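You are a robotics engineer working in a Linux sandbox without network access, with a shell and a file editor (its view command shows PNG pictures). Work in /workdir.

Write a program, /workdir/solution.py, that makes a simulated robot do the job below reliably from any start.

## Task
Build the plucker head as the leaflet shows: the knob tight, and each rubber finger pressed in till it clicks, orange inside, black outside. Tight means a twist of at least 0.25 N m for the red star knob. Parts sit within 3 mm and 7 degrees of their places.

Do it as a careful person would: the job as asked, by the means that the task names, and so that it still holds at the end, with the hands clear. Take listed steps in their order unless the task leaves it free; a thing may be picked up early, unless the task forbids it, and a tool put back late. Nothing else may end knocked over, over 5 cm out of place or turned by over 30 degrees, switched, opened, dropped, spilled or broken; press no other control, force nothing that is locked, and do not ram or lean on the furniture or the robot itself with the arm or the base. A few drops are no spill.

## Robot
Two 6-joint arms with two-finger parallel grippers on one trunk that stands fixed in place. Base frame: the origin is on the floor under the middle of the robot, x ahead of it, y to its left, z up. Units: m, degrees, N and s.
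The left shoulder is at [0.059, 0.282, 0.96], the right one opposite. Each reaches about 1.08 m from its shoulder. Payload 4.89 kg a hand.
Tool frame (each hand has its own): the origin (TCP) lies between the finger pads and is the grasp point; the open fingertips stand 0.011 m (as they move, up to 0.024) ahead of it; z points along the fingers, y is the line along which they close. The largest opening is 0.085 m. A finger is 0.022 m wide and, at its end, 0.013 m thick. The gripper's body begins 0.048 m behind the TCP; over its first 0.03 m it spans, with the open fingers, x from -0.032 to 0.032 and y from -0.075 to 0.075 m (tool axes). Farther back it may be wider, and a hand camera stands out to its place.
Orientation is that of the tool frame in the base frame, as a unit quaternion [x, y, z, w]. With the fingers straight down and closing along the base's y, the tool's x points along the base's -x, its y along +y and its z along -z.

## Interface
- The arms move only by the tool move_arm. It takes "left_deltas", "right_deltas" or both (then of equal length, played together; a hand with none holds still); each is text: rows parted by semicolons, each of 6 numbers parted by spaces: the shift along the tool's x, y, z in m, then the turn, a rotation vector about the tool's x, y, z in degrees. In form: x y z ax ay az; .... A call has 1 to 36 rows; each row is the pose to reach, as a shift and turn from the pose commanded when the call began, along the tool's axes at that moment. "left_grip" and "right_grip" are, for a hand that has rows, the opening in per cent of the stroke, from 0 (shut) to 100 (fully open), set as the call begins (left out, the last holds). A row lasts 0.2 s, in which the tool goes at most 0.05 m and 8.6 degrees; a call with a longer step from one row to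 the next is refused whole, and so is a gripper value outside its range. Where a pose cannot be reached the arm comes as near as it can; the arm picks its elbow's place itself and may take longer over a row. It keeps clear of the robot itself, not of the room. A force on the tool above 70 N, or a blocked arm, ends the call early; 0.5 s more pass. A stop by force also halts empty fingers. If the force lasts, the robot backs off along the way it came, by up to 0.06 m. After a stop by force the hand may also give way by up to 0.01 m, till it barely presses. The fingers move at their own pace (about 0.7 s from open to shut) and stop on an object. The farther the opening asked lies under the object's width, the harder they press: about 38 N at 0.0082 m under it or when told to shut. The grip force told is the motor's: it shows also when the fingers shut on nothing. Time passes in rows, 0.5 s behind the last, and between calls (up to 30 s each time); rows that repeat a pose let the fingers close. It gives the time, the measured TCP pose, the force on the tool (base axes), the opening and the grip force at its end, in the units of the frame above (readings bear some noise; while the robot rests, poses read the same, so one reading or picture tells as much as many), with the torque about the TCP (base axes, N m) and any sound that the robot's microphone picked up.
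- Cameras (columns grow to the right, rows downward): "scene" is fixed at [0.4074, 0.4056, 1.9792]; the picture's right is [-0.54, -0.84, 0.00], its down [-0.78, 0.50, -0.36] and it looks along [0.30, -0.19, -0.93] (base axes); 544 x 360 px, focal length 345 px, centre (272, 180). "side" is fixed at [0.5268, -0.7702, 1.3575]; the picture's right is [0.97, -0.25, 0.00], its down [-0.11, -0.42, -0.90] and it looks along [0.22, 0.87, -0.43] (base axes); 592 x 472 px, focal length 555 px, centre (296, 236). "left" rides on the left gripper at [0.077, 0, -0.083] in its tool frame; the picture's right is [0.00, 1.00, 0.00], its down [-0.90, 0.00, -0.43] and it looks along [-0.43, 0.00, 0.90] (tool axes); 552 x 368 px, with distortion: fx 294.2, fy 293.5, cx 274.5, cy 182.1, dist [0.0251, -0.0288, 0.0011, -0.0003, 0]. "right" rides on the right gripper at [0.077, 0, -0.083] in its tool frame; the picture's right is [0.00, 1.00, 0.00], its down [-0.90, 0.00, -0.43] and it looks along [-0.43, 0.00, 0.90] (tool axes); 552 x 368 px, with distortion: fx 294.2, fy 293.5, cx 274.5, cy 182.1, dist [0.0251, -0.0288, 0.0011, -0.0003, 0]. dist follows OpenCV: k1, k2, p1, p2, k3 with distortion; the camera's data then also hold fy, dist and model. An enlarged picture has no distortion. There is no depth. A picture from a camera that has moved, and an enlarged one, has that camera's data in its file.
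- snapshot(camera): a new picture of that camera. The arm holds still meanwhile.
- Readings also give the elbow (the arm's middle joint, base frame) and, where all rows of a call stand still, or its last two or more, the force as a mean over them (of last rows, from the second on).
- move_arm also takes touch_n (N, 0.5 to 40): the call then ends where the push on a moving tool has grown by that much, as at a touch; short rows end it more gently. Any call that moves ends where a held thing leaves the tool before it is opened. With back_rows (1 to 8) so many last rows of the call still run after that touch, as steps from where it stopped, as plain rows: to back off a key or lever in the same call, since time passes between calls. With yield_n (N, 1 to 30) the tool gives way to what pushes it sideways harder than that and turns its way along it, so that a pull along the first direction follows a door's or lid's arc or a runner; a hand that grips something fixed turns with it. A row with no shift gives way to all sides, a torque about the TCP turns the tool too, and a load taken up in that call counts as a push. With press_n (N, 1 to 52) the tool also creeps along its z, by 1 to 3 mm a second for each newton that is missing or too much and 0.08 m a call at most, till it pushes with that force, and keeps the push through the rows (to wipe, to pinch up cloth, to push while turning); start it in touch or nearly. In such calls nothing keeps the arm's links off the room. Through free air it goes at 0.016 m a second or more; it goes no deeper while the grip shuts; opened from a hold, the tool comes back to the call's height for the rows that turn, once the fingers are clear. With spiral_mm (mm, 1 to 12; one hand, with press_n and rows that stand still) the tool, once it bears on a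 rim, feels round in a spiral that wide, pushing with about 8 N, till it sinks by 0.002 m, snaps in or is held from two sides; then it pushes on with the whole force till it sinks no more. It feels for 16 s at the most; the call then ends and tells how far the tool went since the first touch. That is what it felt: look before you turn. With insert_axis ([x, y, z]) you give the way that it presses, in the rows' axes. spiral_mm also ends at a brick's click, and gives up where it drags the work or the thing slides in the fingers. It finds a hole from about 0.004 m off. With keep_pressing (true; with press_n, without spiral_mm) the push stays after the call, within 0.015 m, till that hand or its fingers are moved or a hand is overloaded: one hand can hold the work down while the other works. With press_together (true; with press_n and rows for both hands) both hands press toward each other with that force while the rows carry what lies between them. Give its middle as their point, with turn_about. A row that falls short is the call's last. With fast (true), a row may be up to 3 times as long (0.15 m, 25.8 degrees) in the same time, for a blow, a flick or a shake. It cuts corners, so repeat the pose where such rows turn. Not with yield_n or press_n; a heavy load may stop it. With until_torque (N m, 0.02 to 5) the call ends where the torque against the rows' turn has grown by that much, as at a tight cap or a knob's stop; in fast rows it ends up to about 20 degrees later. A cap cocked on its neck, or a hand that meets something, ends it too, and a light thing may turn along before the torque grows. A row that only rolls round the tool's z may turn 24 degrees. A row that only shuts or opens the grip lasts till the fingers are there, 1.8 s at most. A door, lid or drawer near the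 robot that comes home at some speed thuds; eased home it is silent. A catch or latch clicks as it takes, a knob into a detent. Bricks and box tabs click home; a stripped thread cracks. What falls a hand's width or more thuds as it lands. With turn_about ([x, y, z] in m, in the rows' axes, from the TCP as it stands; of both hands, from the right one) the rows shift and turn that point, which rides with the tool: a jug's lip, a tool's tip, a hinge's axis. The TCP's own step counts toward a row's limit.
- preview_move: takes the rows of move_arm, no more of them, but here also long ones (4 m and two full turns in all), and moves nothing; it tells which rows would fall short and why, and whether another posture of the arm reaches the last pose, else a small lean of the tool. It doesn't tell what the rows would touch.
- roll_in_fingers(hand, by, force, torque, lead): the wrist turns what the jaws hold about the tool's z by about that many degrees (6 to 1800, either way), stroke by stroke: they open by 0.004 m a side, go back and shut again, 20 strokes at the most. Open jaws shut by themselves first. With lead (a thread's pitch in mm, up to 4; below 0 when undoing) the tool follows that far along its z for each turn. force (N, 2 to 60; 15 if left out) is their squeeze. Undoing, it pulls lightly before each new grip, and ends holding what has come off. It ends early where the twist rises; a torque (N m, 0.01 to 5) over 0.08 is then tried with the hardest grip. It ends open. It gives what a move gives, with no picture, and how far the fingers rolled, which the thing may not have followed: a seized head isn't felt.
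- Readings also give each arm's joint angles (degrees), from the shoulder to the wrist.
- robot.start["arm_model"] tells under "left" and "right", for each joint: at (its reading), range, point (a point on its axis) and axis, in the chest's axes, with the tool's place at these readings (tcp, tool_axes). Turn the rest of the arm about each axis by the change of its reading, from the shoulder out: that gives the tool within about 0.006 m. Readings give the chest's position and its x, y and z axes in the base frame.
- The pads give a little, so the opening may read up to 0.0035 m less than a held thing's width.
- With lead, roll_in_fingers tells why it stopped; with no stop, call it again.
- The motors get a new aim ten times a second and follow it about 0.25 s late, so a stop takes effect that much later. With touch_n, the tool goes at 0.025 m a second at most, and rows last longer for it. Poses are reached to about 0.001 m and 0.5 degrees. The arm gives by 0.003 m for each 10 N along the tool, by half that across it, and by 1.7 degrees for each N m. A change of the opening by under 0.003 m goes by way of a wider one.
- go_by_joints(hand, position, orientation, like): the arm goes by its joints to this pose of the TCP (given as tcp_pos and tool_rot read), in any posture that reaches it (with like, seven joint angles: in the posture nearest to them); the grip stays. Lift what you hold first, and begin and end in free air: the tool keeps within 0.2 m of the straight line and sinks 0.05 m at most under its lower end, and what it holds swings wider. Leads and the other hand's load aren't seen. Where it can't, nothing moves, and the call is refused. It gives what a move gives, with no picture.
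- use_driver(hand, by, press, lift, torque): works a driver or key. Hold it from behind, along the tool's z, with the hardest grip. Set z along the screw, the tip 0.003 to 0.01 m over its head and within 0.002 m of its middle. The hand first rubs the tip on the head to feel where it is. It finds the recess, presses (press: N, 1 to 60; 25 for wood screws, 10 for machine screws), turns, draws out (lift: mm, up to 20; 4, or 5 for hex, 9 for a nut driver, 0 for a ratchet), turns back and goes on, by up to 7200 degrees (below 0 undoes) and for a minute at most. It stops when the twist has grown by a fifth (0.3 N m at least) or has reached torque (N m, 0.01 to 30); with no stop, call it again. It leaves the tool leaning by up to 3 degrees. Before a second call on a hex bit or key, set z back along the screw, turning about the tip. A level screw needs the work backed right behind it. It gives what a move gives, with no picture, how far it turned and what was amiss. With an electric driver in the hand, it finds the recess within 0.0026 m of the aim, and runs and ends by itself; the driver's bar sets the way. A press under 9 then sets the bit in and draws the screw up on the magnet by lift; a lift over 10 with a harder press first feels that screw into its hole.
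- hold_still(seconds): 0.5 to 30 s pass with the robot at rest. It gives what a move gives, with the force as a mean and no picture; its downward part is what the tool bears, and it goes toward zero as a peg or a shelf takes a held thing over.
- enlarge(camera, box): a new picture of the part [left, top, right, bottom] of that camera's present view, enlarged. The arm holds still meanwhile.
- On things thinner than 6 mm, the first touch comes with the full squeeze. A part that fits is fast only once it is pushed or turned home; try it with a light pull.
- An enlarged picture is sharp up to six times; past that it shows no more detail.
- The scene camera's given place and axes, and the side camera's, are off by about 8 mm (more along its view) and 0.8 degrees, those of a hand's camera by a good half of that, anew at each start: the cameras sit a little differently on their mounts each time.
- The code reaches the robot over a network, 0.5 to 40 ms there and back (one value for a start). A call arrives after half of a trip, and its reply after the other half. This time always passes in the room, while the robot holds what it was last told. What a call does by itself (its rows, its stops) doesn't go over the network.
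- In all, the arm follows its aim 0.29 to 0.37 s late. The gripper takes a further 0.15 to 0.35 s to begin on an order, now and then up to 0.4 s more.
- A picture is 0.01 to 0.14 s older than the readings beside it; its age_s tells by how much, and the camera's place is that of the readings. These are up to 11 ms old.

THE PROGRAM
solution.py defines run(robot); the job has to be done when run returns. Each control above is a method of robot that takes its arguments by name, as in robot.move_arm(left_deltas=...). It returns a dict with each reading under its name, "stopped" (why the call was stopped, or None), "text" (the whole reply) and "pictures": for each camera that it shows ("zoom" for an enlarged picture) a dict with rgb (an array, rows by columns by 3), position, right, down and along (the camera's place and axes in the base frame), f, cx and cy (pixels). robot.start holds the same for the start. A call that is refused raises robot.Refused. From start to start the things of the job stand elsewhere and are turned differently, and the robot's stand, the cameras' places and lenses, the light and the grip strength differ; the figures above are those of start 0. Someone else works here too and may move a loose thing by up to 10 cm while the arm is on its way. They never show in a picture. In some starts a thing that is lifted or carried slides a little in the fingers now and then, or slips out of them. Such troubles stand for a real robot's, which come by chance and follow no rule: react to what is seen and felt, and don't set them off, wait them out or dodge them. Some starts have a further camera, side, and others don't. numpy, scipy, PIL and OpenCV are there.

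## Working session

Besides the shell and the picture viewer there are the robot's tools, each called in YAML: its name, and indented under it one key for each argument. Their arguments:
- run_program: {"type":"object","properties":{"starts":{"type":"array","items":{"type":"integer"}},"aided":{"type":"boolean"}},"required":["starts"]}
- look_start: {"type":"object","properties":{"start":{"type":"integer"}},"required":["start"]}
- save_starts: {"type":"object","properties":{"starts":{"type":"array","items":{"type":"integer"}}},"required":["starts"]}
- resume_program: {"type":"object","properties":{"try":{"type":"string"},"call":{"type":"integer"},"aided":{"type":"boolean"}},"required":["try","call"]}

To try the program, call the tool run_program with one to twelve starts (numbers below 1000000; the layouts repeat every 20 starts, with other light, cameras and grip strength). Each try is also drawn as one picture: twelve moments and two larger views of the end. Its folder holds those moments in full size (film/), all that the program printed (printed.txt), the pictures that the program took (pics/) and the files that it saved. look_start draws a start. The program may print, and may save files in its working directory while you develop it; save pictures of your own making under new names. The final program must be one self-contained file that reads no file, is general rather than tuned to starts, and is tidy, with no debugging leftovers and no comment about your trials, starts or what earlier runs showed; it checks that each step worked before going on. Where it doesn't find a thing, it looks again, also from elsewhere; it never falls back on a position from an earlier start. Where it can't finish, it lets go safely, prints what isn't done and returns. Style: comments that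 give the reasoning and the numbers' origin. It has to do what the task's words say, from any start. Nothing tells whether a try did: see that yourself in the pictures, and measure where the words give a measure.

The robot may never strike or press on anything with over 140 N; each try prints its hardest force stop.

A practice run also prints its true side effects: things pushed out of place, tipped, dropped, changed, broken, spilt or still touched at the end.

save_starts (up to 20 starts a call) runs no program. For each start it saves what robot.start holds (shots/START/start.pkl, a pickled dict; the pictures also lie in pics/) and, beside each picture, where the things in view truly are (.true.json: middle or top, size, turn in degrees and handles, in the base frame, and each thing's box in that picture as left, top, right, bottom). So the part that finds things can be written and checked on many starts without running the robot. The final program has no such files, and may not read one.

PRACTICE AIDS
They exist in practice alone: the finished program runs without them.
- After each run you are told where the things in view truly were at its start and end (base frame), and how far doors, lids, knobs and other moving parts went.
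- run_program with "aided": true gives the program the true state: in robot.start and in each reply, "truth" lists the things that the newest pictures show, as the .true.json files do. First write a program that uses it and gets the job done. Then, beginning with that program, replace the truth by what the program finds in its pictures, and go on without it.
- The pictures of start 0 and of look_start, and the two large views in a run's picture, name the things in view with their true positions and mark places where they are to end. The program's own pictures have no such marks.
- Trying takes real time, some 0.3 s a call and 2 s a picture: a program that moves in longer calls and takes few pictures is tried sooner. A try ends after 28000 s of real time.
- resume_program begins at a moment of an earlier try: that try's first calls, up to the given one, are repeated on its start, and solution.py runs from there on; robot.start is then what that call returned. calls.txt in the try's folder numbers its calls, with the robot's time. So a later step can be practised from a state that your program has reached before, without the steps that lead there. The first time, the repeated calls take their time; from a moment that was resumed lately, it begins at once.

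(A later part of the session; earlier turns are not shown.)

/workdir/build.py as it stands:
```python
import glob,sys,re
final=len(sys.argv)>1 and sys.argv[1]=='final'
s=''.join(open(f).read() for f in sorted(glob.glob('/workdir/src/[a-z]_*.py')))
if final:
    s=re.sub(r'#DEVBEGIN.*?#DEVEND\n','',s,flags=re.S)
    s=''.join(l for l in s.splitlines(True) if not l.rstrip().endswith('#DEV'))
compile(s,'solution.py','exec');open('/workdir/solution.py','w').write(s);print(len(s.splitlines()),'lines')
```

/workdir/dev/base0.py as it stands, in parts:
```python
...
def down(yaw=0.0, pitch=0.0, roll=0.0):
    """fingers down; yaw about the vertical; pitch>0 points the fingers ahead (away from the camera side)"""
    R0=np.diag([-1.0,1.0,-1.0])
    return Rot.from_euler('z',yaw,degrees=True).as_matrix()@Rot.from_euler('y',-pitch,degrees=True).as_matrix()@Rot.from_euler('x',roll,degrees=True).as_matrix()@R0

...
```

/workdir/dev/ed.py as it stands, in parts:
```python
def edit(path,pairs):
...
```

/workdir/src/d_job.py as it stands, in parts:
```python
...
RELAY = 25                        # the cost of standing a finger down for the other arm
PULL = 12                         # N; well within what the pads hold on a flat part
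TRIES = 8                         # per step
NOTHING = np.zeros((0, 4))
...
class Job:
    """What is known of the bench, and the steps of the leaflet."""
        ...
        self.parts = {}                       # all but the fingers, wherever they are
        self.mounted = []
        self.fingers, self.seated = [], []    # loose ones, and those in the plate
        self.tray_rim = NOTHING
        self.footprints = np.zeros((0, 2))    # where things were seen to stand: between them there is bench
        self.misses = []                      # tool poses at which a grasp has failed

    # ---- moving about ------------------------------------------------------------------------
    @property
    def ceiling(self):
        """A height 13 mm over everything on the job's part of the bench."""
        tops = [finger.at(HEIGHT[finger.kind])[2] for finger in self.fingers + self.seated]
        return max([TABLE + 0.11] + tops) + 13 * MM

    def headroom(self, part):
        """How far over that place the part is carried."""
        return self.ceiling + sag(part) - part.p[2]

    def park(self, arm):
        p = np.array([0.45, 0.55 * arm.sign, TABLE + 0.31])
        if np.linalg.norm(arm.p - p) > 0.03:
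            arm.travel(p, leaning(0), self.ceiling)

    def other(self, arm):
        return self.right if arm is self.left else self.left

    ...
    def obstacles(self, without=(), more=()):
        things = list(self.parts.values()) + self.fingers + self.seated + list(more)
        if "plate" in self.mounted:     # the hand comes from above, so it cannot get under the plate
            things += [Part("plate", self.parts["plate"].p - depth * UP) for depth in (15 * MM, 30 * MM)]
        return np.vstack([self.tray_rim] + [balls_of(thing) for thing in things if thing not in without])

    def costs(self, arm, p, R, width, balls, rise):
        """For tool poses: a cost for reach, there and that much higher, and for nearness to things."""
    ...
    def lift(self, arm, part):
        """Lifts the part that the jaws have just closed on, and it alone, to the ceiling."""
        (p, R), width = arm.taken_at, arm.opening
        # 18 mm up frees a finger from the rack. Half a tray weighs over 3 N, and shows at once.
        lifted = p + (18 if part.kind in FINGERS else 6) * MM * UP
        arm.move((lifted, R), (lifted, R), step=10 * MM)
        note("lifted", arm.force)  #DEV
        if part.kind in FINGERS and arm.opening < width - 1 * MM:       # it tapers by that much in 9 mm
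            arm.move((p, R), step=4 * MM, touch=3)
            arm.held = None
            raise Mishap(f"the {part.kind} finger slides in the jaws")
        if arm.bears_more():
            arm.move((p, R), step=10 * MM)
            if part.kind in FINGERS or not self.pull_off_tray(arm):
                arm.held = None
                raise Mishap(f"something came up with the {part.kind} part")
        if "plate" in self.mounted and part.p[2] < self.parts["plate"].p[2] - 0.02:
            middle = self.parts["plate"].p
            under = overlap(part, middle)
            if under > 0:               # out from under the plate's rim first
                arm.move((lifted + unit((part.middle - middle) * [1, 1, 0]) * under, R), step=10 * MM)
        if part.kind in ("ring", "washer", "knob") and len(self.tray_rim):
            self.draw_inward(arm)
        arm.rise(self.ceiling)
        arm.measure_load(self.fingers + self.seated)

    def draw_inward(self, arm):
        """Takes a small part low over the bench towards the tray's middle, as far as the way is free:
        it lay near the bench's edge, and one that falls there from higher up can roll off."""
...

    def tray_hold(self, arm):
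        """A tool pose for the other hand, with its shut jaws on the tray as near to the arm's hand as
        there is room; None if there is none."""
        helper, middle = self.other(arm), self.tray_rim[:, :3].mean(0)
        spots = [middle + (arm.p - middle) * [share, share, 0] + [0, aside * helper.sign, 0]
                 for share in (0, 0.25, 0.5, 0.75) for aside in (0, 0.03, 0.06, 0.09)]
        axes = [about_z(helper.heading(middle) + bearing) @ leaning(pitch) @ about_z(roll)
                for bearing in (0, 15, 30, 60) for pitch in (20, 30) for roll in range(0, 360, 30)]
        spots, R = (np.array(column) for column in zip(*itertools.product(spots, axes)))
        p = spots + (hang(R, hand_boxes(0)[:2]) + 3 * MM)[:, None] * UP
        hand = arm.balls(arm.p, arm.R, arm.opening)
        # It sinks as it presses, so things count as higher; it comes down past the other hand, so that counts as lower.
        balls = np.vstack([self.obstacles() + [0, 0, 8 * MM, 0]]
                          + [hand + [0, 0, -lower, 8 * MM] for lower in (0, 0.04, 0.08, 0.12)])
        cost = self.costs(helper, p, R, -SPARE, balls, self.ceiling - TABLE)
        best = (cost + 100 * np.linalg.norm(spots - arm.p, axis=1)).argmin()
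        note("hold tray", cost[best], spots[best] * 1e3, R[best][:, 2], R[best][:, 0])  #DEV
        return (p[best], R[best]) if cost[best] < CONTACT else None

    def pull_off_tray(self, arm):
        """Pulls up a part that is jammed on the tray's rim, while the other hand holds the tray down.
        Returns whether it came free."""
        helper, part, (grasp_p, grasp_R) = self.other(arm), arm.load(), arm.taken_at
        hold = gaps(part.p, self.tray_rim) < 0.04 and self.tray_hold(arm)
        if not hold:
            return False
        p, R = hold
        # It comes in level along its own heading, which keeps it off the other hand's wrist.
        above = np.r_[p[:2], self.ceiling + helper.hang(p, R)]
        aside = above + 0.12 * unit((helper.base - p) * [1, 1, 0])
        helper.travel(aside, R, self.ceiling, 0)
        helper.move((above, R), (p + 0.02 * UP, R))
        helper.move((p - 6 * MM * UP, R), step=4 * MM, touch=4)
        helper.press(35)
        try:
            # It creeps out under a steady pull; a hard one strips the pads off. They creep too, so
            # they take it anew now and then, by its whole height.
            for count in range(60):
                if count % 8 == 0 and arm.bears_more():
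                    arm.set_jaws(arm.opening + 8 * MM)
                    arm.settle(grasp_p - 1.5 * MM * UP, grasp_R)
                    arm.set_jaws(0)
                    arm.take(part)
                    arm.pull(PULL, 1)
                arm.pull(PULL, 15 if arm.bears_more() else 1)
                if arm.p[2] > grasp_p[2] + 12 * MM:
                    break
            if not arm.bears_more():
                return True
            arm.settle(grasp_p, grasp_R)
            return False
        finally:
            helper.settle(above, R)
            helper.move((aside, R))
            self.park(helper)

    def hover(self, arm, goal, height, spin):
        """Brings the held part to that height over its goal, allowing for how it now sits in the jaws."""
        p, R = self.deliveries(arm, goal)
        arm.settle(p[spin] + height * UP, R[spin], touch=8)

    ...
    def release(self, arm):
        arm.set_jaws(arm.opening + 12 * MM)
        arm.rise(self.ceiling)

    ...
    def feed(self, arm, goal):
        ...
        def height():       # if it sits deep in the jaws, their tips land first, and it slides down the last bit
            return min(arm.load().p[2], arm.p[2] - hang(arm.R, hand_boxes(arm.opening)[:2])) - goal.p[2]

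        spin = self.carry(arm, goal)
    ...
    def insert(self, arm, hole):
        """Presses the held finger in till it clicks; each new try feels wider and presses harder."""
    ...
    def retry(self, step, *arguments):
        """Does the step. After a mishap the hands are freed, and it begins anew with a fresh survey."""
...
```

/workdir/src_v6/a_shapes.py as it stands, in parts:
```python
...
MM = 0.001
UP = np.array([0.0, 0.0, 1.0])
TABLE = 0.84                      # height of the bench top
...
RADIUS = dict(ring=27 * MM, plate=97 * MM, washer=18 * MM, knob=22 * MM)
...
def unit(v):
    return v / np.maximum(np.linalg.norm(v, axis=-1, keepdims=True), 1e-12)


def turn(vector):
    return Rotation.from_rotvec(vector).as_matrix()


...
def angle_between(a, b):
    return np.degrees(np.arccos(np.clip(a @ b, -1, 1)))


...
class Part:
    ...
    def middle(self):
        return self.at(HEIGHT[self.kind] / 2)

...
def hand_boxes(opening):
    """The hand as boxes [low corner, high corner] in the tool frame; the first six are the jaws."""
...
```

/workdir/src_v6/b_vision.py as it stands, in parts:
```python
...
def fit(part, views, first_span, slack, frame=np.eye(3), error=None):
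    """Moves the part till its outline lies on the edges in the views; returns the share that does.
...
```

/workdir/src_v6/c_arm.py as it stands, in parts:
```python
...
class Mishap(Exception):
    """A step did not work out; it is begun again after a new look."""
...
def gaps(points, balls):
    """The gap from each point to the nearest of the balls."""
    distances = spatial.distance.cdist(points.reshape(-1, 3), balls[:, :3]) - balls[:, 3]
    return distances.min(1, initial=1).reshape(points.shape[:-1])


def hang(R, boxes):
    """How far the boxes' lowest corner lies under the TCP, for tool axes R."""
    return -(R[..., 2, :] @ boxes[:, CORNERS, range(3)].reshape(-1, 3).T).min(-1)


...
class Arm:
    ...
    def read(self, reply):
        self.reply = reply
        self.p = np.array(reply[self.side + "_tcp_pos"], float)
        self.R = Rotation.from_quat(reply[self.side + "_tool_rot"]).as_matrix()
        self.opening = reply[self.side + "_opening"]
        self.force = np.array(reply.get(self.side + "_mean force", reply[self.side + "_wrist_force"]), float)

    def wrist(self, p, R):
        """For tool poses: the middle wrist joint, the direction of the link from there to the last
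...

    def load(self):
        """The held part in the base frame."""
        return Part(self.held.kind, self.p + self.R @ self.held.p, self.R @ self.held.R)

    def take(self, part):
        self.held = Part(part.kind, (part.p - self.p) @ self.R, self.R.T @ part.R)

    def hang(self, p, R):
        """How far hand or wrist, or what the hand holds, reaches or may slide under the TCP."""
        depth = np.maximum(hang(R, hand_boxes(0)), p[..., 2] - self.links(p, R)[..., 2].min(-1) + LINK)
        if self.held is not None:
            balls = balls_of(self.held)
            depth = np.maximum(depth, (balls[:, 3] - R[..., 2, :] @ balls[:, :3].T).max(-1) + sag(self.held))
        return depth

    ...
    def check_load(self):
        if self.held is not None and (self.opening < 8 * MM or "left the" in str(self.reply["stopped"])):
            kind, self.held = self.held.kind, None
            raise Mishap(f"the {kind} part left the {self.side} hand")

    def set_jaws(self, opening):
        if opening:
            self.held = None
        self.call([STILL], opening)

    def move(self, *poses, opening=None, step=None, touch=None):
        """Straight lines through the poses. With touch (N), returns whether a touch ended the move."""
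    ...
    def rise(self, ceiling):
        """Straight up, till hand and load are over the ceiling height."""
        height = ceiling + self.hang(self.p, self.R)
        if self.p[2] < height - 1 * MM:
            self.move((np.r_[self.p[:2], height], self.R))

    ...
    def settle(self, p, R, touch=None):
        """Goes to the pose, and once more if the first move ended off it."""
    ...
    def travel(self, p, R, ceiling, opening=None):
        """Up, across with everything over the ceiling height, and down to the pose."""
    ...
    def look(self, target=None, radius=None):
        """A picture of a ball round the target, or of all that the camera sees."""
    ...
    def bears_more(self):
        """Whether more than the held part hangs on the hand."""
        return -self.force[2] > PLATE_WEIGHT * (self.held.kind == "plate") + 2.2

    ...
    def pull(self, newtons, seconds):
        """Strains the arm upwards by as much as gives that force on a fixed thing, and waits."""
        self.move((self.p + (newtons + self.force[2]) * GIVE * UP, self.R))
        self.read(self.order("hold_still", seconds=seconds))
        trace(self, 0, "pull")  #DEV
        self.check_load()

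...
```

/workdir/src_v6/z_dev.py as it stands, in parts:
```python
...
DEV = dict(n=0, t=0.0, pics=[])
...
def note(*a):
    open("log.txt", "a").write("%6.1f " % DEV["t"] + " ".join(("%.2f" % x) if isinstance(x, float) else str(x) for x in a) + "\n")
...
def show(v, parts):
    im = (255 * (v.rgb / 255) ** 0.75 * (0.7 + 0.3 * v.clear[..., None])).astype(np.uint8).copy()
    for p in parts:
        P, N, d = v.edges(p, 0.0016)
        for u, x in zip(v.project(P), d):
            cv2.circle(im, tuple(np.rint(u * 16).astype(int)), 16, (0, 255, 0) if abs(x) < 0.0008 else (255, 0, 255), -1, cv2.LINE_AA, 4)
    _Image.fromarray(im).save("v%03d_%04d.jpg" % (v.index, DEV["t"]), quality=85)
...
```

run_program:
  starts: [19,39,59,79,99,119,139,159]
  aided: true

```text
start 19: the program ran to its end; ended at 310 s after 190 calls; force stops 0; side effects: plucker left is still touched; plucker washer is still touched; picture: runs/044_start19/film.png
truly, at the start (base frame, m): plucker hub middle [0.747, 0.02, 0.891], turned -90.0 degrees; blue seal ring middle [0.704, 0.521, 0.846], turned -148.0 degrees; white finger plate middle [0.832, 0.325, 0.859], turned -70.0 degrees; brass washer middle [0.648, 0.341, 0.849], turned -150.0 degrees; red star knob middle [0.63, 0.193, 0.853], turned 70.0 degrees; black rubber finger middle [0.751, -0.118, 0.888], turned 155.0 degrees; black rubber finger middle [0.624, -0.231, 0.888], turned 53.0 degrees; black rubber finger middle [0.625, -0.334, 0.888], turned -1.0 degrees; black rubber finger middle [0.67, -0.09, 0.888], turned 101.0 degrees; black rubber finger middle [0.825, -0.36, 0.894], turned 139.0 degrees; black rubber finger middle [0.816, -0.092, 0.888], turned 99.0 degrees; black rubber finger middle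 [0.857, 0.013, 0.888], turned 93.0 degrees; black rubber finger middle [0.824, -0.3, 0.894], turned -90.0 degrees; orange rubber finger middle [0.642, -0.158, 0.888], turned -80.0 degrees; orange rubber finger middle [0.634, -0.035, 0.888], turned 104.0 degrees; orange rubber finger middle [0.845, -0.476, 0.888], turned -43.0 degrees
truly, at the end (base frame, m): plucker hub middle [0.747, 0.02, 0.891], turned -90.0 degrees; blue seal ring middle [0.704, 0.521, 0.846], turned -148.0 degrees; white finger plate middle [0.837, 0.32, 0.859], turned -72.0 degrees; brass washer middle [0.641, 0.33, 0.867], turned -120.0 degrees; red star knob middle [0.63, 0.194, 0.853], turned 72.0 degrees; black rubber finger middle [0.751, -0.118, 0.888], turned 155.0 degrees; black rubber finger middle [0.624, -0.231, 0.888], turned 53.0 degrees; black rubber finger middle [0.625, -0.334, 0.888], turned -1.0 degrees; black rubber finger middle [0.67, -0.09, 0.888], turned 101.0 degrees; black rubber finger middle [0.825, -0.36, 0.894], turned 139.0 degrees; black rubber finger middle [0.816, -0.092, 0.888], turned 99.0 degrees; black rubber finger middle [0.857, 0.013, 0.888], turned 93.0 degrees; black rubber finger middle [0.824, -0.3, 0.894], turned -90.0 degrees; orange rubber finger middle [0.642, -0.158, 0.888], turned -80.0 degrees; orange rubber finger middle [0.634, -0.035, 0.888], turned 104.0 degrees; orange rubber finger middle [0.845, -0.476, 0.888], turned -43.0 degrees

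start 39: the program ran to its end; ended at 376 s after 210 calls; force stops 0; side effects: plucker left is still touched; plucker washer is still touched; plucker washer does not stay where it was left; picture: runs/044_start39/film.png
truly, at the start (base frame, m): plucker hub middle [0.747, 0.02, 0.891], turned -90.0 degrees; blue seal ring middle [0.704, 0.521, 0.846], turned -148.0 degrees; white finger plate middle [0.832, 0.325, 0.859], turned -70.0 degrees; brass washer middle [0.648, 0.341, 0.849], turned -150.0 degrees; red star knob middle [0.63, 0.193, 0.853], turned 70.0 degrees; black rubber finger middle [0.751, -0.118, 0.888], turned 155.0 degrees; black rubber finger middle [0.624, -0.231, 0.888], turned 53.0 degrees; black rubber finger middle [0.625, -0.334, 0.888], turned -1.0 degrees; black rubber finger middle [0.67, -0.09, 0.888], turned 101.0 degrees; black rubber finger middle [0.825, -0.36, 0.894], turned 139.0 degrees; black rubber finger middle [0.816, -0.092, 0.888], turned 99.0 degrees; black rubber finger middle [0.857, 0.013, 0.888], turned 93.0 degrees; black rubber finger middle [0.824, -0.3, 0.894], turned -90.0 degrees; orange rubber finger middle [0.642, -0.158, 0.888], turned -80.0 degrees; orange rubber finger middle [0.634, -0.035, 0.888], turned 104.0 degrees; orange rubber finger middle [0.845, -0.476, 0.888], turned -43.0 degrees
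truly, at the end (base frame, m): plucker hub middle [0.747, 0.02, 0.891], turned -90.0 degrees; blue seal ring middle [0.704, 0.521, 0.846], turned -148.0 degrees; white finger plate middle [0.831, 0.33, 0.859], turned -69.0 degrees; brass washer middle [0.647, 0.342, 0.854], turned -148.0 degrees; red star knob middle [0.63, 0.195, 0.853], turned 76.0 degrees; black rubber finger middle [0.751, -0.118, 0.888], turned 155.0 degrees; black rubber finger middle [0.624, -0.231, 0.888], turned 53.0 degrees; black rubber finger middle [0.625, -0.334, 0.888], turned -1.0 degrees; black rubber finger middle [0.67, -0.09, 0.888], turned 101.0 degrees; black rubber finger middle [0.825, -0.36, 0.894], turned 139.0 degrees; black rubber finger middle [0.816, -0.092, 0.888], turned 99.0 degrees; black rubber finger middle [0.857, 0.013, 0.888], turned 93.0 degrees; black rubber finger middle [0.824, -0.3, 0.894], turned -90.0 degrees; orange rubber finger middle [0.642, -0.158, 0.888], turned -80.0 degrees; orange rubber finger middle [0.634, -0.035, 0.888], turned 104.0 degrees; orange rubber finger middle [0.845, -0.476, 0.888], turned -43.0 degrees

start 59: the program ran to its end; ended at 283 s after 188 calls; force stops 0; side effects: plucker left is still touched; plucker washer is still touched; picture: runs/044_start59/film.png
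truly, at the start (base frame, m): plucker hub middle [0.747, 0.02, 0.891], turned -90.0 degrees; blue seal ring middle [0.704, 0.521, 0.846], turned -148.0 degrees; white finger plate middle [0.832, 0.325, 0.859], turned -70.0 degrees; brass washer middle [0.648, 0.341, 0.849], turned -150.0 degrees; red star knob middle [0.63, 0.193, 0.853], turned 70.0 degrees; black rubber finger middle [0.751, -0.118, 0.888], turned 155.0 degrees; black rubber finger middle [0.624, -0.231, 0.888], turned 53.0 degrees; black rubber finger middle [0.625, -0.334, 0.888], turned -1.0 degrees; black rubber finger middle [0.67, -0.09, 0.888], turned 101.0 degrees; black rubber finger middle [0.825, -0.36, 0.894], turned 139.0 degrees; black rubber finger middle [0.816, -0.092, 0.888], turned 99.0 degrees; black rubber finger middle [0.857, 0.013, 0.888], turned 93.0 degrees; black rubber finger middle [0.824, -0.3, 0.894], turned -90.0 degrees; orange rubber finger middle [0.642, -0.158, 0.888], turned -80.0 degrees; orange rubber finger middle [0.634, -0.035, 0.888], turned 104.0 degrees; orange rubber finger middle [0.845, -0.476, 0.888], turned -43.0 degrees
truly, at the end (base frame, m): plucker hub middle [0.747, 0.02, 0.891], turned -90.0 degrees; blue seal ring middle [0.704, 0.521, 0.846], turned -148.0 degrees; white finger plate middle [0.832, 0.325, 0.859], turned -70.0 degrees; brass washer middle [0.648, 0.342, 0.852], turned -150.0 degrees; red star knob middle [0.63, 0.194, 0.853], turned 73.0 degrees; black rubber finger middle [0.751, -0.118, 0.888], turned 155.0 degrees; black rubber finger middle [0.624, -0.231, 0.888], turned 53.0 degrees; black rubber finger middle [0.625, -0.334, 0.888], turned -1.0 degrees; black rubber finger middle [0.67, -0.09, 0.888], turned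 101.0 degrees; black rubber finger middle [0.825, -0.36, 0.894], turned 139.0 degrees; black rubber finger middle [0.816, -0.092, 0.888], turned 99.0 degrees; black rubber finger middle [0.857, 0.013, 0.888], turned 93.0 degrees; black rubber finger middle [0.824, -0.3, 0.894], turned -90.0 degrees; orange rubber finger middle [0.642, -0.158, 0.888], turned -80.0 degrees; orange rubber finger middle [0.634, -0.035, 0.888], turned 104.0 degrees; orange rubber finger middle [0.845, -0.476, 0.888], turned -43.0 degrees

start 79: the program ran to its end; ended at 298 s after 190 calls; force stops 0; side effects: plucker left is still touched; plucker washer is still touched; picture: runs/044_start79/film.png
truly, at the start (base frame, m): plucker hub middle [0.747, 0.02, 0.891], turned -90.0 degrees; blue seal ring middle [0.704, 0.521, 0.846], turned -148.0 degrees; white finger plate middle [0.832, 0.325, 0.859], turned -70.0 degrees; brass washer middle [0.648, 0.341, 0.849], turned -150.0 degrees; red star knob middle [0.63, 0.193, 0.853], turned 70.0 degrees; black rubber finger middle [0.751, -0.118, 0.888], turned 155.0 degrees; black rubber finger middle [0.624, -0.231, 0.888], turned 53.0 degrees; black rubber finger middle [0.625, -0.334, 0.888], turned -1.0 degrees; black rubber finger middle [0.67, -0.09, 0.888], turned 101.0 degrees; black rubber finger middle [0.825, -0.36, 0.894], turned 139.0 degrees; black rubber finger middle [0.816, -0.092, 0.888], turned 99.0 degrees; black rubber finger middle [0.857, 0.013, 0.888], turned 93.0 degrees; black rubber finger middle [0.824, -0.3, 0.894], turned -90.0 degrees; orange rubber finger middle [0.642, -0.158, 0.888], turned -80.0 degrees; orange rubber finger middle [0.634, -0.035, 0.888], turned 104.0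 degrees; orange rubber finger middle [0.845, -0.476, 0.888], turned -43.0 degrees
truly, at the end (base frame, m): plucker hub middle [0.747, 0.02, 0.891], turned -90.0 degrees; blue seal ring middle [0.704, 0.521, 0.846], turned -148.0 degrees; white finger plate middle [0.831, 0.327, 0.859], turned -69.0 degrees; brass washer middle [0.647, 0.342, 0.852], turned -150.0 degrees; red star knob middle [0.63, 0.193, 0.853], turned 71.0 degrees; black rubber finger middle [0.751, -0.118, 0.888], turned 155.0 degrees; black rubber finger middle [0.624, -0.231, 0.888], turned 53.0 degrees; black rubber finger middle [0.625, -0.334, 0.888], turned -1.0 degrees; black rubber finger middle [0.67, -0.09, 0.888], turned 101.0 degrees; black rubber finger middle [0.825, -0.36, 0.894], turned 139.0 degrees; black rubber finger middle [0.816, -0.092, 0.888], turned 99.0 degrees; black rubber finger middle [0.857, 0.013, 0.888], turned 93.0 degrees; black rubber finger middle [0.824, -0.3, 0.894], turned -90.0 degrees; orange rubber finger middle [0.642, -0.158, 0.888], turned -80.0 degrees; orange rubber finger middle [0.634, -0.035, 0.888], turned 104.0 degrees; orange rubber finger middle [0.845, -0.476, 0.888], turned -43.0 degrees

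start 99: the program ran to its end; ended at 274 s after 160 calls; force stops 0; side effects: plucker left is still touched; plucker washer is still touched; picture: runs/044_start99/film.png
truly, at the start (base frame, m): plucker hub middle [0.747, 0.02, 0.891], turned -90.0 degrees; blue seal ring middle [0.704, 0.521, 0.846], turned -148.0 degrees; white finger plate middle [0.832, 0.325, 0.859], turned -70.0 degrees; brass washer middle [0.648, 0.341, 0.849], turned -150.0 degrees; red star knob middle [0.63, 0.193, 0.853], turned 70.0 degrees; black rubber finger middle [0.751, -0.118, 0.888], turned 155.0 degrees; black rubber finger middle [0.624, -0.231, 0.888], turned 53.0 degrees; black rubber finger middle [0.625, -0.334, 0.888], turned -1.0 degrees; black rubber finger middle [0.67, -0.09, 0.888], turned 101.0 degrees; black rubber finger middle [0.825, -0.36, 0.894], turned 139.0 degrees; black rubber finger middle [0.816, -0.092, 0.888], turned 99.0 degrees; black rubber finger middle [0.857, 0.013, 0.888], turned 93.0 degrees; black rubber finger middle [0.824, -0.3, 0.894], turned -90.0 degrees; orange rubber finger middle [0.642, -0.158, 0.888], turned -80.0 degrees; orange rubber finger middle [0.634, -0.035, 0.888], turned 104.0 degrees; orange rubber finger middle [0.845, -0.476, 0.888], turned -43.0 degrees
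truly, at the end (base frame, m): plucker hub middle [0.747, 0.02, 0.891], turned -90.0 degrees; blue seal ring middle [0.704, 0.521, 0.846], turned -148.0 degrees; white finger plate middle [0.832, 0.325, 0.859], turned -70.0 degrees; brass washer middle [0.659, 0.356, 0.871], turned -123.0 degrees; red star knob middle [0.629, 0.194, 0.853], turned 73.0 degrees; black rubber finger middle [0.751, -0.118, 0.888], turned 155.0 degrees; black rubber finger middle [0.624, -0.231, 0.888], turned 53.0 degrees; black rubber finger middle [0.625, -0.334, 0.888], turned -1.0 degrees; black rubber finger middle [0.67, -0.09, 0.888], turned 101.0 degrees; black rubber finger middle [0.825, -0.36, 0.894], turned 139.0 degrees; black rubber finger middle [0.816, -0.092, 0.888], turned 99.0 degrees; black rubber finger middle [0.857, 0.013, 0.888], turned 93.0 degrees; black rubber finger middle [0.824, -0.3, 0.894], turned -90.0 degrees; orange rubber finger middle [0.642, -0.158, 0.888], turned -80.0 degrees; orange rubber finger middle [0.634, -0.035, 0.888], turned 104.0 degrees; orange rubber finger middle [0.845, -0.476, 0.888], turned -43.0 degrees

start 119: the program ran to its end; ended at 431 s after 234 calls; force stops 0; side effects: plucker left is still touched; plucker washer is still touched; plucker washer does not stay where it was left; picture: runs/044_start119/film.png
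truly, at the start (base frame, m): plucker hub middle [0.747, 0.02, 0.891], turned -90.0 degrees; blue seal ring middle [0.704, 0.521, 0.846], turned -148.0 degrees; white finger plate middle [0.832, 0.325, 0.859], turned -70.0 degrees; brass washer middle [0.648, 0.341, 0.849], turned -150.0 degrees; red star knob middle [0.63, 0.193, 0.853], turned 70.0 degrees; black rubber finger middle [0.751, -0.118, 0.888], turned 155.0 degrees; black rubber finger middle [0.624, -0.231, 0.888], turned 53.0 degrees; black rubber finger middle [0.625, -0.334, 0.888], turned -1.0 degrees; black rubber finger middle [0.67, -0.09, 0.888], turned 101.0 degrees; black rubber finger middle [0.825, -0.36, 0.894], turned 139.0 degrees; black rubber finger middle [0.816, -0.092, 0.888], turned 99.0 degrees; black rubber finger middle [0.857, 0.013, 0.888], turned 93.0 degrees; black rubber finger middle [0.824, -0.3, 0.894], turned -90.0 degrees; orange rubber finger middle [0.642, -0.158, 0.888], turned -80.0 degrees; orange rubber finger middle [0.634, -0.035, 0.888], turned 104.0 degrees; orange rubber finger middle [0.845, -0.476, 0.888], turned -43.0 degrees
truly, at the end (base frame, m): plucker hub middle [0.747, 0.02, 0.891], turned -90.0 degrees; blue seal ring middle [0.704, 0.521, 0.846], turned -148.0 degrees; white finger plate middle [0.83, 0.331, 0.859], turned -67.0 degrees; brass washer middle [0.645, 0.34, 0.854], turned -147.0 degrees; red star knob middle [0.629, 0.194, 0.85], turned 77.0 degrees; black rubber finger middle [0.751, -0.118, 0.888], turned 155.0 degrees; black rubber finger middle [0.624, -0.231, 0.888], turned 53.0 degrees; black rubber finger middle [0.625, -0.334, 0.888], turned -1.0 degrees; black rubber finger middle [0.67, -0.09, 0.888], turned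 101.0 degrees; black rubber finger middle [0.825, -0.36, 0.894], turned 139.0 degrees; black rubber finger middle [0.816, -0.092, 0.888], turned 99.0 degrees; black rubber finger middle [0.857, 0.013, 0.888], turned 93.0 degrees; black rubber finger middle [0.824, -0.3, 0.894], turned -90.0 degrees; orange rubber finger middle [0.642, -0.158, 0.888], turned -80.0 degrees; orange rubber finger middle [0.634, -0.035, 0.888], turned 104.0 degrees; orange rubber finger middle [0.845, -0.476, 0.888], turned -43.0 degrees

start 139: the program ran to its end; ended at 188 s after 119 calls; force stops 0; side effects: plucker left is still touched; plucker washer is still touched; picture: runs/044_start139/film.png
truly, at the start (base frame, m): plucker hub middle [0.747, 0.02, 0.891], turned -90.0 degrees; blue seal ring middle [0.704, 0.521, 0.846], turned -148.0 degrees; white finger plate middle [0.832, 0.325, 0.859], turned -70.0 degrees; brass washer middle [0.648, 0.341, 0.849], turned -150.0 degrees; red star knob middle [0.63, 0.193, 0.853], turned 70.0 degrees; black rubber finger middle [0.751, -0.118, 0.888], turned 155.0 degrees; black rubber finger middle [0.624, -0.231, 0.888], turned 53.0 degrees; black rubber finger middle [0.625, -0.334, 0.888], turned -1.0 degrees; black rubber finger middle [0.67, -0.09, 0.888], turned 101.0 degrees; black rubber finger middle [0.825, -0.36, 0.894], turned 139.0 degrees; black rubber finger middle [0.816, -0.092, 0.888], turned 99.0 degrees; black rubber finger middle [0.857, 0.013, 0.888], turned 93.0 degrees; black rubber finger middle [0.824, -0.3, 0.894], turned -90.0 degrees; orange rubber finger middle [0.642, -0.158, 0.888], turned -80.0 degrees; orange rubber finger middle [0.634, -0.035, 0.888], turned 104.0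 degrees; orange rubber finger middle [0.845, -0.476, 0.888], turned -43.0 degrees
truly, at the end (base frame, m): plucker hub middle [0.747, 0.02, 0.891], turned -90.0 degrees; blue seal ring middle [0.704, 0.521, 0.846], turned -148.0 degrees; white finger plate middle [0.833, 0.324, 0.859], turned -70.0 degrees; brass washer middle [0.649, 0.341, 0.851], turned -150.0 degrees; red star knob middle [0.631, 0.194, 0.853], turned 72.0 degrees; black rubber finger middle [0.751, -0.118, 0.888], turned 155.0 degrees; black rubber finger middle [0.624, -0.231, 0.888], turned 53.0 degrees; black rubber finger middle [0.625, -0.334, 0.888], turned -1.0 degrees; black rubber finger middle [0.67, -0.09, 0.888], turned 101.0 degrees; black rubber finger middle [0.825, -0.36, 0.894], turned 139.0 degrees; black rubber finger middle [0.816, -0.092, 0.888], turned 99.0 degrees; black rubber finger middle [0.857, 0.013, 0.888], turned 93.0 degrees; black rubber finger middle [0.824, -0.3, 0.894], turned -90.0 degrees; orange rubber finger middle [0.642, -0.158, 0.888], turned -80.0 degrees; orange rubber finger middle [0.634, -0.035, 0.888], turned 104.0 degrees; orange rubber finger middle [0.845, -0.476, 0.888], turned -43.0 degrees

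start 159: the program ran to its end; ended at 232 s after 147 calls; force stops 0; side effects: plucker left is still touched; plucker washer is still touched; picture: runs/044_start159/film.png
truly, at the start (base frame, m): plucker hub middle [0.747, 0.02, 0.891], turned -90.0 degrees; blue seal ring middle [0.704, 0.521, 0.846], turned -148.0 degrees; white finger plate middle [0.832, 0.325, 0.859], turned -70.0 degrees; brass washer middle [0.648, 0.341, 0.849], turned -150.0 degrees; red star knob middle [0.63, 0.193, 0.853], turned 70.0 degrees; black rubber finger middle [0.751, -0.118, 0.888], turned 155.0 degrees; black rubber finger middle [0.624, -0.231, 0.888], turned 53.0 degrees; black rubber finger middle [0.625, -0.334, 0.888], turned -1.0 degrees; black rubber finger middle [0.67, -0.09, 0.888], turned 101.0 degrees; black rubber finger middle [0.825, -0.36, 0.894], turned 139.0 degrees; black rubber finger middle [0.816, -0.092, 0.888], turned 99.0 degrees; black rubber finger middle [0.857, 0.013, 0.888], turned 93.0 degrees; black rubber finger middle [0.824, -0.3, 0.894], turned -90.0 degrees; orange rubber finger middle [0.642, -0.158, 0.888], turned -80.0 degrees; orange rubber finger middle [0.634, -0.035, 0.888], turned 104.0 degrees; orange rubber finger middle [0.845, -0.476, 0.888], turned -43.0 degrees
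truly, at the end (base frame, m): plucker hub middle [0.747, 0.02, 0.891], turned -90.0 degrees; blue seal ring middle [0.704, 0.521, 0.846], turned -148.0 degrees; white finger plate middle [0.832, 0.325, 0.859], turned -70.0 degrees; brass washer middle [0.648, 0.342, 0.851], turned -150.0 degrees; red star knob middle [0.63, 0.193, 0.853], turned 72.0 degrees; black rubber finger middle [0.751, -0.118, 0.888], turned 155.0 degrees; black rubber finger middle [0.624, -0.231, 0.888], turned 53.0 degrees; black rubber finger middle [0.625, -0.334, 0.888], turned -1.0 degrees; black rubber finger middle [0.67, -0.09, 0.888], turned 101.0 degrees; black rubber finger middle [0.825, -0.36, 0.894], turned 139.0 degrees; black rubber finger middle [0.816, -0.092, 0.888], turned 99.0 degrees; black rubber finger middle [0.857, 0.013, 0.888], turned 93.0 degrees; black rubber finger middle [0.824, -0.3, 0.894], turned -90.0 degrees; orange rubber finger middle [0.642, -0.158, 0.888], turned -80.0 degrees; orange rubber finger middle [0.634, -0.035, 0.888], turned 104.0 degrees; orange rubber finger middle [0.845, -0.476, 0.888], turned -43.0 degrees
```

```bash
cd /workdir && for s in 19 99 39 119 59 139 79 159; do echo "== $s"; grep -E " J " runs/044_start$s/log.txt | grep -v "J    " | sed 's/washer //; s/yaw [-0-9.]* //; s/helper.*//' | cut -c1-110; done; grep -E " J " runs/044_start19/log.txt | cut -c1-110 | head -50
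```

```text
== 19
  83.4 J variant 0 closing [-0.87  0.5  -0.01] grip 20.50
  84.8 J open [648.9 341.3 845. ] tilt 1.0 0.75 ([0.648, 0.341, 0.849], 0, -150.0) 
 102.1 J open [648.7 341.6 845.3] tilt 1.2 0.75 ([0.648, 0.341, 0.85], 0, -150.0) 
 132.9 J open [648.9 341.3 845.8] tilt 0.9 0.72 ([0.648, 0.341, 0.85], 0, -150.0) 
 152.0 J open [649.1 341.7 846.3] tilt 0.6 0.72 ([0.649, 0.341, 0.851], 1, -150.0) 
 180.9 J open [648.9 341.6 847. ] tilt 1.2 0.71 ([0.649, 0.341, 0.851], 1, -150.0) 
 199.8 J open [648.9 341.9 847. ] tilt 1.0 0.71 ([0.649, 0.341, 0.852], 1, -150.0) 
 219.3 J open [648.9 342.  847.4] tilt 1.2 0.72 ([0.649, 0.341, 0.852], 1, -150.0) 
 238.8 J open [648.9 342.  847.8] tilt 1.5 0.72 ([0.649, 0.341, 0.852], 1, -150.0) 
 300.2 J open [648.8 342.3 851.1] tilt 7.6 0.72 ([0.649, 0.342, 0.856], 9, -150.0) 
 309.7 J RESULT free 226.30 9.30 ([0.641, 0.33, 0.867], 90, -120.0)
== 99
  80.2 J variant 0 closing [-0.87  0.5  -0.01] grip 44.90
  82.6 J open [648.7 343.  844.4] tilt 0.8 0.77 ([0.648, 0.341, 0.849], 0, -150.0) 
 142.9 J open [648.8 342.8 846.8] tilt 1.2 0.69 ([0.648, 0.341, 0.852], 0, -150.0) 
 203.9 J open [648.8 342.8 848.9] tilt 0.8 0.74 ([0.648, 0.341, 0.854], 2, -150.0) 
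 264.8 J open [649.9 341.3 852.3] tilt 2.7 0.40 ([0.655, 0.341, 0.855], 22, -148.0) 
 274.4 J RESULT free 194.20 8.80 ([0.659, 0.356, 0.871], 89, -123.0)
== 39
  81.6 J variant 1 closing [-0.87  0.5  -0.02] grip 23.20
  83.7 J open [646.7 341.4 843.9] tilt 0.7 0.80 ([0.648, 0.342, 0.849], 0, -150.0) 
 111.8 J open [647.1 341.8 844.3] tilt 1.1 0.75 ([0.648, 0.342, 0.85], 0, -149.0) 
 140.1 J open [647.6 342.3 844.8] tilt 1.1 0.74 ([0.648, 0.343, 0.851], 1, -149.0) 
 168.5 J open [646.6 341.8 845.9] tilt 0.6 0.75 ([0.647, 0.342, 0.852], 1, -149.0) 
 206.6 J open [647.4 341.3 847. ] tilt 1.5 0.74 ([0.648, 0.342, 0.853], 1, -149.0) 
 244.5 J open [647.9 341.3 847.6] tilt 3.7 0.75 ([0.648, 0.342, 0.854], 4, -149.0) 
 272.6 J open [647.4 340.5 847.3] tilt 1.7 0.74 ([0.649, 0.341, 0.853], 1, -149.0) 
 300.5 J open [646.9 341.2 847.1] tilt 1.5 0.74 ([0.648, 0.342, 0.853], 1, -149.0) 
 328.0 J open [646.6 341.  847.4] tilt 1.1 0.75 ([0.648, 0.342, 0.853], 1, -148.0) 
 346.4 J open [647.1 341.3 847.6] tilt 1.5 0.74 ([0.648, 0.342, 0.853], 1, -149.0) 
 375.6 J RESULT stuck 294.00
== 119
  79.8 J variant 1 closing [-0.87  0.49 -0.01] grip 23.60
  82.1 J open [647.9 340.6 844.7] tilt 0.6 0.83 ([0.648, 0.341, 0.85], 0, -150.0) 
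 110.2 J open [647.9 340.7 845.2] tilt 0.4 0.83 ([0.648, 0.341, 0.85], 0, -149.0) 
 138.8 J open [648.4 340.8 845.7] tilt 0.9 0.82 ([0.649, 0.341, 0.851], 0, -149.0) 
 186.7 J open [647.9 340.4 847.3] tilt 0.8 0.80 ([0.648, 0.341, 0.852], 0, -149.0) 
 234.4 J open [647.7 340.2 848. ] tilt 0.7 0.83 ([0.648, 0.341, 0.853], 0, -149.0) 
 272.1 J open [647.1 340.1 848. ] tilt 0.5 0.82 ([0.648, 0.341, 0.853], 0, -148.0) 
 299.1 J open [647.1 339.6 848. ] tilt 0.2 0.80 ([0.648, 0.34, 0.853], 0, -148.0) 
 336.0 J open [645.9 339.2 848.1] tilt 0.4 0.75 ([0.647, 0.34, 0.853], 0, -148.0) 
 364.7 J open [646.4 339.5 848. ] tilt 0.3 0.78 ([0.647, 0.34, 0.853], 0, -148.0) 
 392.4 J open [645.6 339.4 848. ] tilt 0.7 0.82 ([0.646, 0.34, 0.853], 0, -148.0) 
 431.3 J RESULT stuck 351.50
== 59
  79.3 J variant 2 closing [-0.87  0.5  -0.01] grip 42.80
  80.5 J open [648.3 341.8 844.9] tilt 1.4 0.78 ([0.648, 0.341, 0.85], 0, -150.0) 
 100.3 J open [648.4 341.8 845.6] tilt 1.2 0.77 ([0.648, 0.341, 0.85], 0, -150.0) 
 121.8 J open [648.8 342.6 845.3] tilt 1.9 0.75 ([0.648, 0.341, 0.85], 0, -150.0) 
 142.8 J open [648.7 342.3 846.2] tilt 0.8 0.75 ([0.648, 0.341, 0.85], 0, -150.0) 
 164.1 J open [648.7 342.2 846.5] tilt 1.0 0.75 ([0.648, 0.341, 0.851], 0, -150.0) 
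 181.0 J open [648.6 342.1 846.6] tilt 0.6 0.72 ([0.648, 0.341, 0.851], 1, -150.0) 
 201.5 J open [648.9 342.2 846.7] tilt 0.8 0.69 ([0.648, 0.341, 0.851], 1, -150.0) 
 222.5 J open [648.8 342.4 847.1] tilt 0.8 0.74 ([0.648, 0.341, 0.851], 1, -150.0) 
 243.6 J open [648.6 342.6 847.4] tilt 0.9 0.77 ([0.648, 0.342, 0.852], 1, -150.0) 
 264.6 J open [648.9 342.6 847.6] tilt 0.7 0.77 ([0.648, 0.342, 0.852], 1, -150.0) 
 283.4 J RESULT stuck 204.10
== 139
  82.8 J variant 2 closing [-0.92  0.38 -0.01] grip 25.00
  85.1 J open [648.9 339.1 844.8] tilt 0.8 0.77 ([0.649, 0.34, 0.85], 0, -150.0) 
 107.6 J open [648.7 339.5 845. ] tilt 1.3 0.75 ([0.649, 0.341, 0.85], 0, -150.0) 
 129.0 J open [648.9 339.6 845.2] tilt 0.8 0.72 ([0.649, 0.341, 0.85], 0, -150.0) 
 150.4 J open [648.9 339.6 845.6] tilt 0.4 0.75 ([0.649, 0.341, 0.85], 0, -150.0) 
 172.3 J open [649.2 339.4 845.9] tilt 0.6 0.71 ([0.649, 0.341, 0.85], 1, -150.0) 
 187.5 J RESULT mishap the part left the left hand
== 79
  84.2 J variant 3 closing [-0.87  0.5  -0.01] grip 29.60
  86.4 J open [648.  340.9 844.2] tilt 1.1 0.83 ([0.649, 0.341, 0.85], 0, -150.0) 
 107.0 J open [647.9 340.8 844.4] tilt 0.8 0.80 ([0.649, 0.341, 0.85], 1, -150.0) 
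 128.6 J open [647.6 341.2 844.8] tilt 1.3 0.82 ([0.648, 0.341, 0.85], 2, -150.0) 
 150.7 J open [647.5 341.1 844.9] tilt 1.6 0.77 ([0.648, 0.341, 0.85], 2, -150.0) 
 172.6 J open [647.8 341.2 845.1] tilt 2.0 0.83 ([0.648, 0.341, 0.85], 2, -150.0) 
 194.2 J open [647.5 341.5 845.6] tilt 2.2 0.77 ([0.648, 0.341, 0.85], 3, -150.0) 
 216.2 J open [647.6 341.3 845.3] tilt 2.7 0.78 ([0.648, 0.341, 0.851], 3, -150.0) 
 238.0 J open [647.5 341.4 845.7] tilt 2.8 0.80 ([0.648, 0.342, 0.851], 3, -150.0) 
 260.1 J open [647.1 341.6 846. ] tilt 3.1 0.78 ([0.648, 0.342, 0.851], 4, -150.0) 
 282.4 J open [646.7 341.4 846.8] tilt 3.9 0.78 ([0.648, 0.342, 0.852], 4, -150.0) 
 298.4 J RESULT stuck 214.20
== 159
  83.8 J variant 3 closing [-0.86  0.5  -0.01] grip 24.20
  86.9 J open [648.  340.8 844.2] tilt 1.4 0.75 ([0.648, 0.341, 0.85], 0, -150.0) 
 109.0 J open [647.9 341.2 844.7] tilt 0.9 0.78 ([0.648, 0.341, 0.85], 1, -150.0) 
 131.4 J open [647.7 340.7 844.9] tilt 0.7 0.74 ([0.648, 0.342, 0.85], 1, -150.0) 
 153.7 J open [647.8 340.9 845.3] tilt 1.0 0.72 ([0.648, 0.342, 0.85], 1, -150.0) 
 175.8 J open [648.  341.  845.6] tilt 1.2 0.75 ([0.648, 0.342, 0.85], 2, -150.0) 
 197.3 J open [647.8 340.9 845.7] tilt 1.3 0.74 ([0.648, 0.342, 0.851], 2, -150.0) 
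 220.0 J open [647.8 340.9 846.1] tilt 1.6 0.72 ([0.648, 0.342, 0.851], 2, -150.0) 
 232.0 J RESULT mishap the part left the left hand
  83.4 J variant 0 closing [-0.87  0.5  -0.01] grip 20.50
  84.8 J open washer [648.9 341.3 845. ] tilt 1.0 yaw 0.0 0.75 ([0.648, 0.341, 0.849], 0, -150.0) helper [-4.4
  99.8 J    3.90 [  4.15  -0.07 -10.87] 36.00 ([0.648, 0.341, 0.85], 0, -150.0)
 102.1 J open washer [648.7 341.6 845.3] tilt 1.2 yaw 0.0 0.75 ([0.648, 0.341, 0.85], 0, -150.0) helper [-4.4,
 119.8 J    2.40 [  4.65  -0.3  -11.  ] 36.10 ([0.648, 0.341, 0.85], 0, -150.0)
 130.4 J    5.20 [  5.37  -2.69 -10.63] 36.10 ([0.648, 0.341, 0.85], 0, -150.0)
 132.9 J open washer [648.9 341.3 845.8] tilt 0.9 yaw 0.0 0.72 ([0.648, 0.341, 0.85], 0, -150.0) helper [-4.4,
 149.8 J    5.10 [  1.43  -2.49 -10.68] 36.20 ([0.649, 0.341, 0.851], 1, -150.0)
 152.0 J open washer [649.1 341.7 846.3] tilt 0.6 yaw 0.0 0.72 ([0.649, 0.341, 0.851], 1, -150.0) helper [-4.4
 168.1 J    2.30 [  4.44  -0.96 -11.04] 35.90 ([0.649, 0.341, 0.851], 1, -150.0)
 178.8 J    6.00 [  1.64   0.33 -10.18] 35.90 ([0.649, 0.341, 0.851], 1, -150.0)
 180.9 J open washer [648.9 341.6 847. ] tilt 1.2 yaw 0.0 0.71 ([0.649, 0.341, 0.851], 1, -150.0) helper [-4.4
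 197.7 J    4.50 [  3.23  -2.   -11.29] 35.90 ([0.649, 0.341, 0.852], 1, -150.0)
 199.8 J open washer [648.9 341.9 847. ] tilt 1.0 yaw 0.0 0.71 ([0.649, 0.341, 0.852], 1, -150.0) helper [-4.4
 216.5 J    3.40 [  5.3   -2.25 -11.13] 36.10 ([0.649, 0.341, 0.852], 1, -150.0)
 219.3 J open washer [648.9 342.  847.4] tilt 1.2 yaw 0.0 0.72 ([0.649, 0.341, 0.852], 1, -150.0) helper [-4.4
 236.2 J    2.80 [  5.12  -2.22 -10.97] 36.20 ([0.649, 0.341, 0.852], 1, -150.0)
 238.8 J open washer [648.9 342.  847.8] tilt 1.5 yaw 0.0 0.72 ([0.649, 0.341, 0.852], 1, -150.0) helper [-4.4
 255.5 J    0.40 [  6.14  -0.01 -15.45] 36.10 ([0.649, 0.341, 0.853], 1, -150.0)
 266.2 J    1.10 [  5.8   -0.02 -14.57] 36.10 ([0.649, 0.341, 0.853], 1, -150.0)
 276.8 J    1.40 [  6.03  -0.01 -15.52] 36.10 ([0.649, 0.341, 0.854], 1, -150.0)
 287.5 J    1.90 [  5.76   0.06 -14.62] 36.10 ([0.649, 0.341, 0.854], 1, -150.0)
 298.1 J    2.20 [  6.49  -2.4  -14.72] 36.10 ([0.649, 0.341, 0.854], 1, -150.0)
 300.2 J open washer [648.8 342.3 851.1] tilt 7.6 yaw 0.1 0.72 ([0.649, 0.342, 0.856], 9, -150.0) helper [-4.4
 309.7 J RESULT free 226.30 9.30 ([0.641, 0.33, 0.867], 90, -120.0)
```

```bash
cd /workdir && cp -r src src_v7 && python3 - <<'EOF'
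import sys
sys.path.insert(0,'dev')
from ed import edit
edit('src/c_arm.py',[
('''        self.opening = reply[self.side + "_opening"]
''','''        self.opening, self.squeeze = reply[self.side + "_opening"], reply[self.side + "_grip_force"]
'''),
('''(self.opening < 8 * MM or''','''(self.opening < 6 * MM or'''),
('''        """Strains the arm upwards by as much as gives that force on a fixed thing, and waits."""''',
 '''        """Strains the arm upwards (below 0, downwards) to give that force on a fixed thing, and waits."""'''),
('''    def load(self):
''','''    @property
    def tips(self):
        """The height of the jaws' lowest corner."""
        return self.p[2] - hang(self.R, hand_boxes(self.opening)[:2])

    def load(self):
'''),
])
edit('src/d_job.py',[
('''PULL = 12                         # N; well within what the pads hold on a flat part
''',''),
('''            return min(arm.load().p[2], arm.p[2] - hang(arm.R, hand_boxes(arm.opening)[:2])) - goal.p[2]
''','''            return min(arm.load().p[2], arm.tips) - goal.p[2]
'''),
('''            self.draw_inward(arm)
        arm.rise(self.ceiling)
''','''            self.draw_inward(arm)
            if arm.opening < width / 2:
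                self.topple(arm)
                raise Mishap(f"the {part.kind} turned on edge in the jaws")
        arm.rise(self.ceiling)
'''),
('''    def tray_hold(self, arm):
''','''    def topple(self, arm):
        """Sets down a flat part that is on edge between the jaws. It leans twice as far as it could
        stand, so it falls on its face instead of rolling."""
        p = np.tile(np.r_[arm.p[:2], TABLE + 0.035], (2, 1))
        R = np.array([arm.R @ turn([np.radians(lean), 0, 0]) for lean in (30, -30)])
        best = self.costs(arm, p, R, arm.opening, self.obstacles(), 0.03).argmin()
        arm.move((p[best] + 0.03 * UP, R[best]))
        arm.move((p[best] - 0.015 * UP, R[best]), step=4 * MM, touch=3)
        self.release(arm)

    def tray_hold(self, arm):
'''),
(('''    def pull_off_tray(self, arm):
''','''    def hover(self, arm, goal, height, spin):
'''),'''    def pull_off_tray(self, arm):
        """Pulls up a part that is jammed on the tray's rim, while the other hand holds the tray down.
        Returns whether it came free."""
        helper = self.other(arm)
        hold = gaps(arm.load().p, self.tray_rim) < 0.04 and self.tray_hold(arm)
        if not hold:
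            return False
        p, R = hold
        # It comes in level along its own heading, which keeps it off the other hand's wrist.
        above = np.r_[p[:2], self.ceiling + helper.hang(p, R)]
        aside = above + 0.12 * unit((helper.base - p) * [1, 1, 0])
        helper.travel(aside, R, self.ceiling, 0)
        try:
            helper.move((above, R), (p + 0.02 * UP, R))
            helper.move((p - 6 * MM * UP, R), step=4 * MM, touch=4)
            for _ in range(3):
                helper.pull(-30, 0.5)
            return self.work_loose(arm)
        finally:
            helper.settle(above, R)
            helper.move((aside, R))
            self.park(helper)

    def work_loose(self, arm):
        """Pulls steadily at a jammed part, which then creeps out; returns whether it came free."""
        part, (p, R) = arm.load(), arm.taken_at
        newtons = min(0.45 * arm.squeeze, 15)           # the pads slip at 0.55 of their squeeze
        for _ in range(50):
            arm.pull(newtons, 15 if arm.bears_more() else 1)
            if not arm.bears_more() and arm.p[2] > p[2] + 12 * MM:
                return True
            if arm.bears_more() and arm.tips > part.middle[2]:      # the pads creep too, and may be half off it
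                arm.set_jaws(arm.opening + 10 * MM)
                view, axis = arm.look(part.middle, RADIUS[part.kind] + 15 * MM), part.axis
                share = fit(part, [view], 6 * MM, (3, 3, 4, 10, 10, 1))
                note("J open", part, round(share, 2), arm.squeeze)  #DEV
                show(view, [part])  #DEV
                if share < 0.6 or angle_between(part.axis, axis) > 4:
                    return False        # it has tipped, and would flip in a grip from the old direction
                arm.settle(np.r_[part.middle[:2] + (p - part.middle) @ axis * axis[:2], p[2] - 1.5 * MM], R)
                arm.set_jaws(0)
                arm.take(part)
                arm.pull(newtons, 1)
        arm.settle(p, R)
        return False

'''),
])
EOF
sed -n '/def work_loose/,/def hover/p' src/d_job.py | tail -8; cat dev/ed.py
```

```text
                arm.settle(np.r_[part.middle[:2] + (p - part.middle) @ axis * axis[:2], p[2] - 1.5 * MM], R)
                arm.set_jaws(0)
                arm.take(part)
                arm.pull(newtons, 1)
        arm.settle(p, R)
        return False

    def hover(self, arm, goal, height, spin):
def edit(path,pairs):
    s=open(path).read()
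    for a,b in pairs:
        if isinstance(a,tuple):
            i=s.index(a[0]);j=s.index(a[1],i);s=s[:i]+b+s[j:]
        else:
            assert s.count(a)==1,(s.count(a),a);s=s.replace(a,b)
    open(path,'w').write(s)
```

```bash
cd /workdir && python3 - <<'EOF'
import sys
sys.path.insert(0,'dev')
from ed import edit
edit('src/d_job.py',[
('''arm.settle(np.r_[part.middle[:2] + (p - part.middle) @ axis * axis[:2], p[2] - 1.5 * MM], R)''','''arm.settle(p - 1.5 * MM * UP, R)'''),
])
EOF
cat > exp/upto.py <<'EOF'


import os
START = int(os.getcwd().split("start")[-1]) if "start" in os.getcwd() else 0
def build(self):
    for kind in ("ring", "plate", "washer"):
        self.retry(self.mount, kind)
Job.build = build
if START in (179, 199):         # provoke a flip: let go when it is nearly out, and grip blindly
    _work = Job.work_loose
    def work_loose(self, arm):
        p, R = arm.taken_at
        part = arm.load()
        ok = _work(self, arm)
        if ok and not DEV.get("flipped"):
            DEV["flipped"] = True
            arm.move((p + 7 * MM * UP, R), touch=3)
            arm.set_jaws(50 * MM); arm.settle(p + 1 * MM * UP, R); arm.set_jaws(0); arm.take(part)
            arm.move((p + 14 * MM * UP, R))
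            note("J provoked", arm.opening)
        return ok
    Job.work_loose = work_loose
EOF
python3 build.py && cat exp/upto.py >> solution.py
```

```text
1725 lines
```

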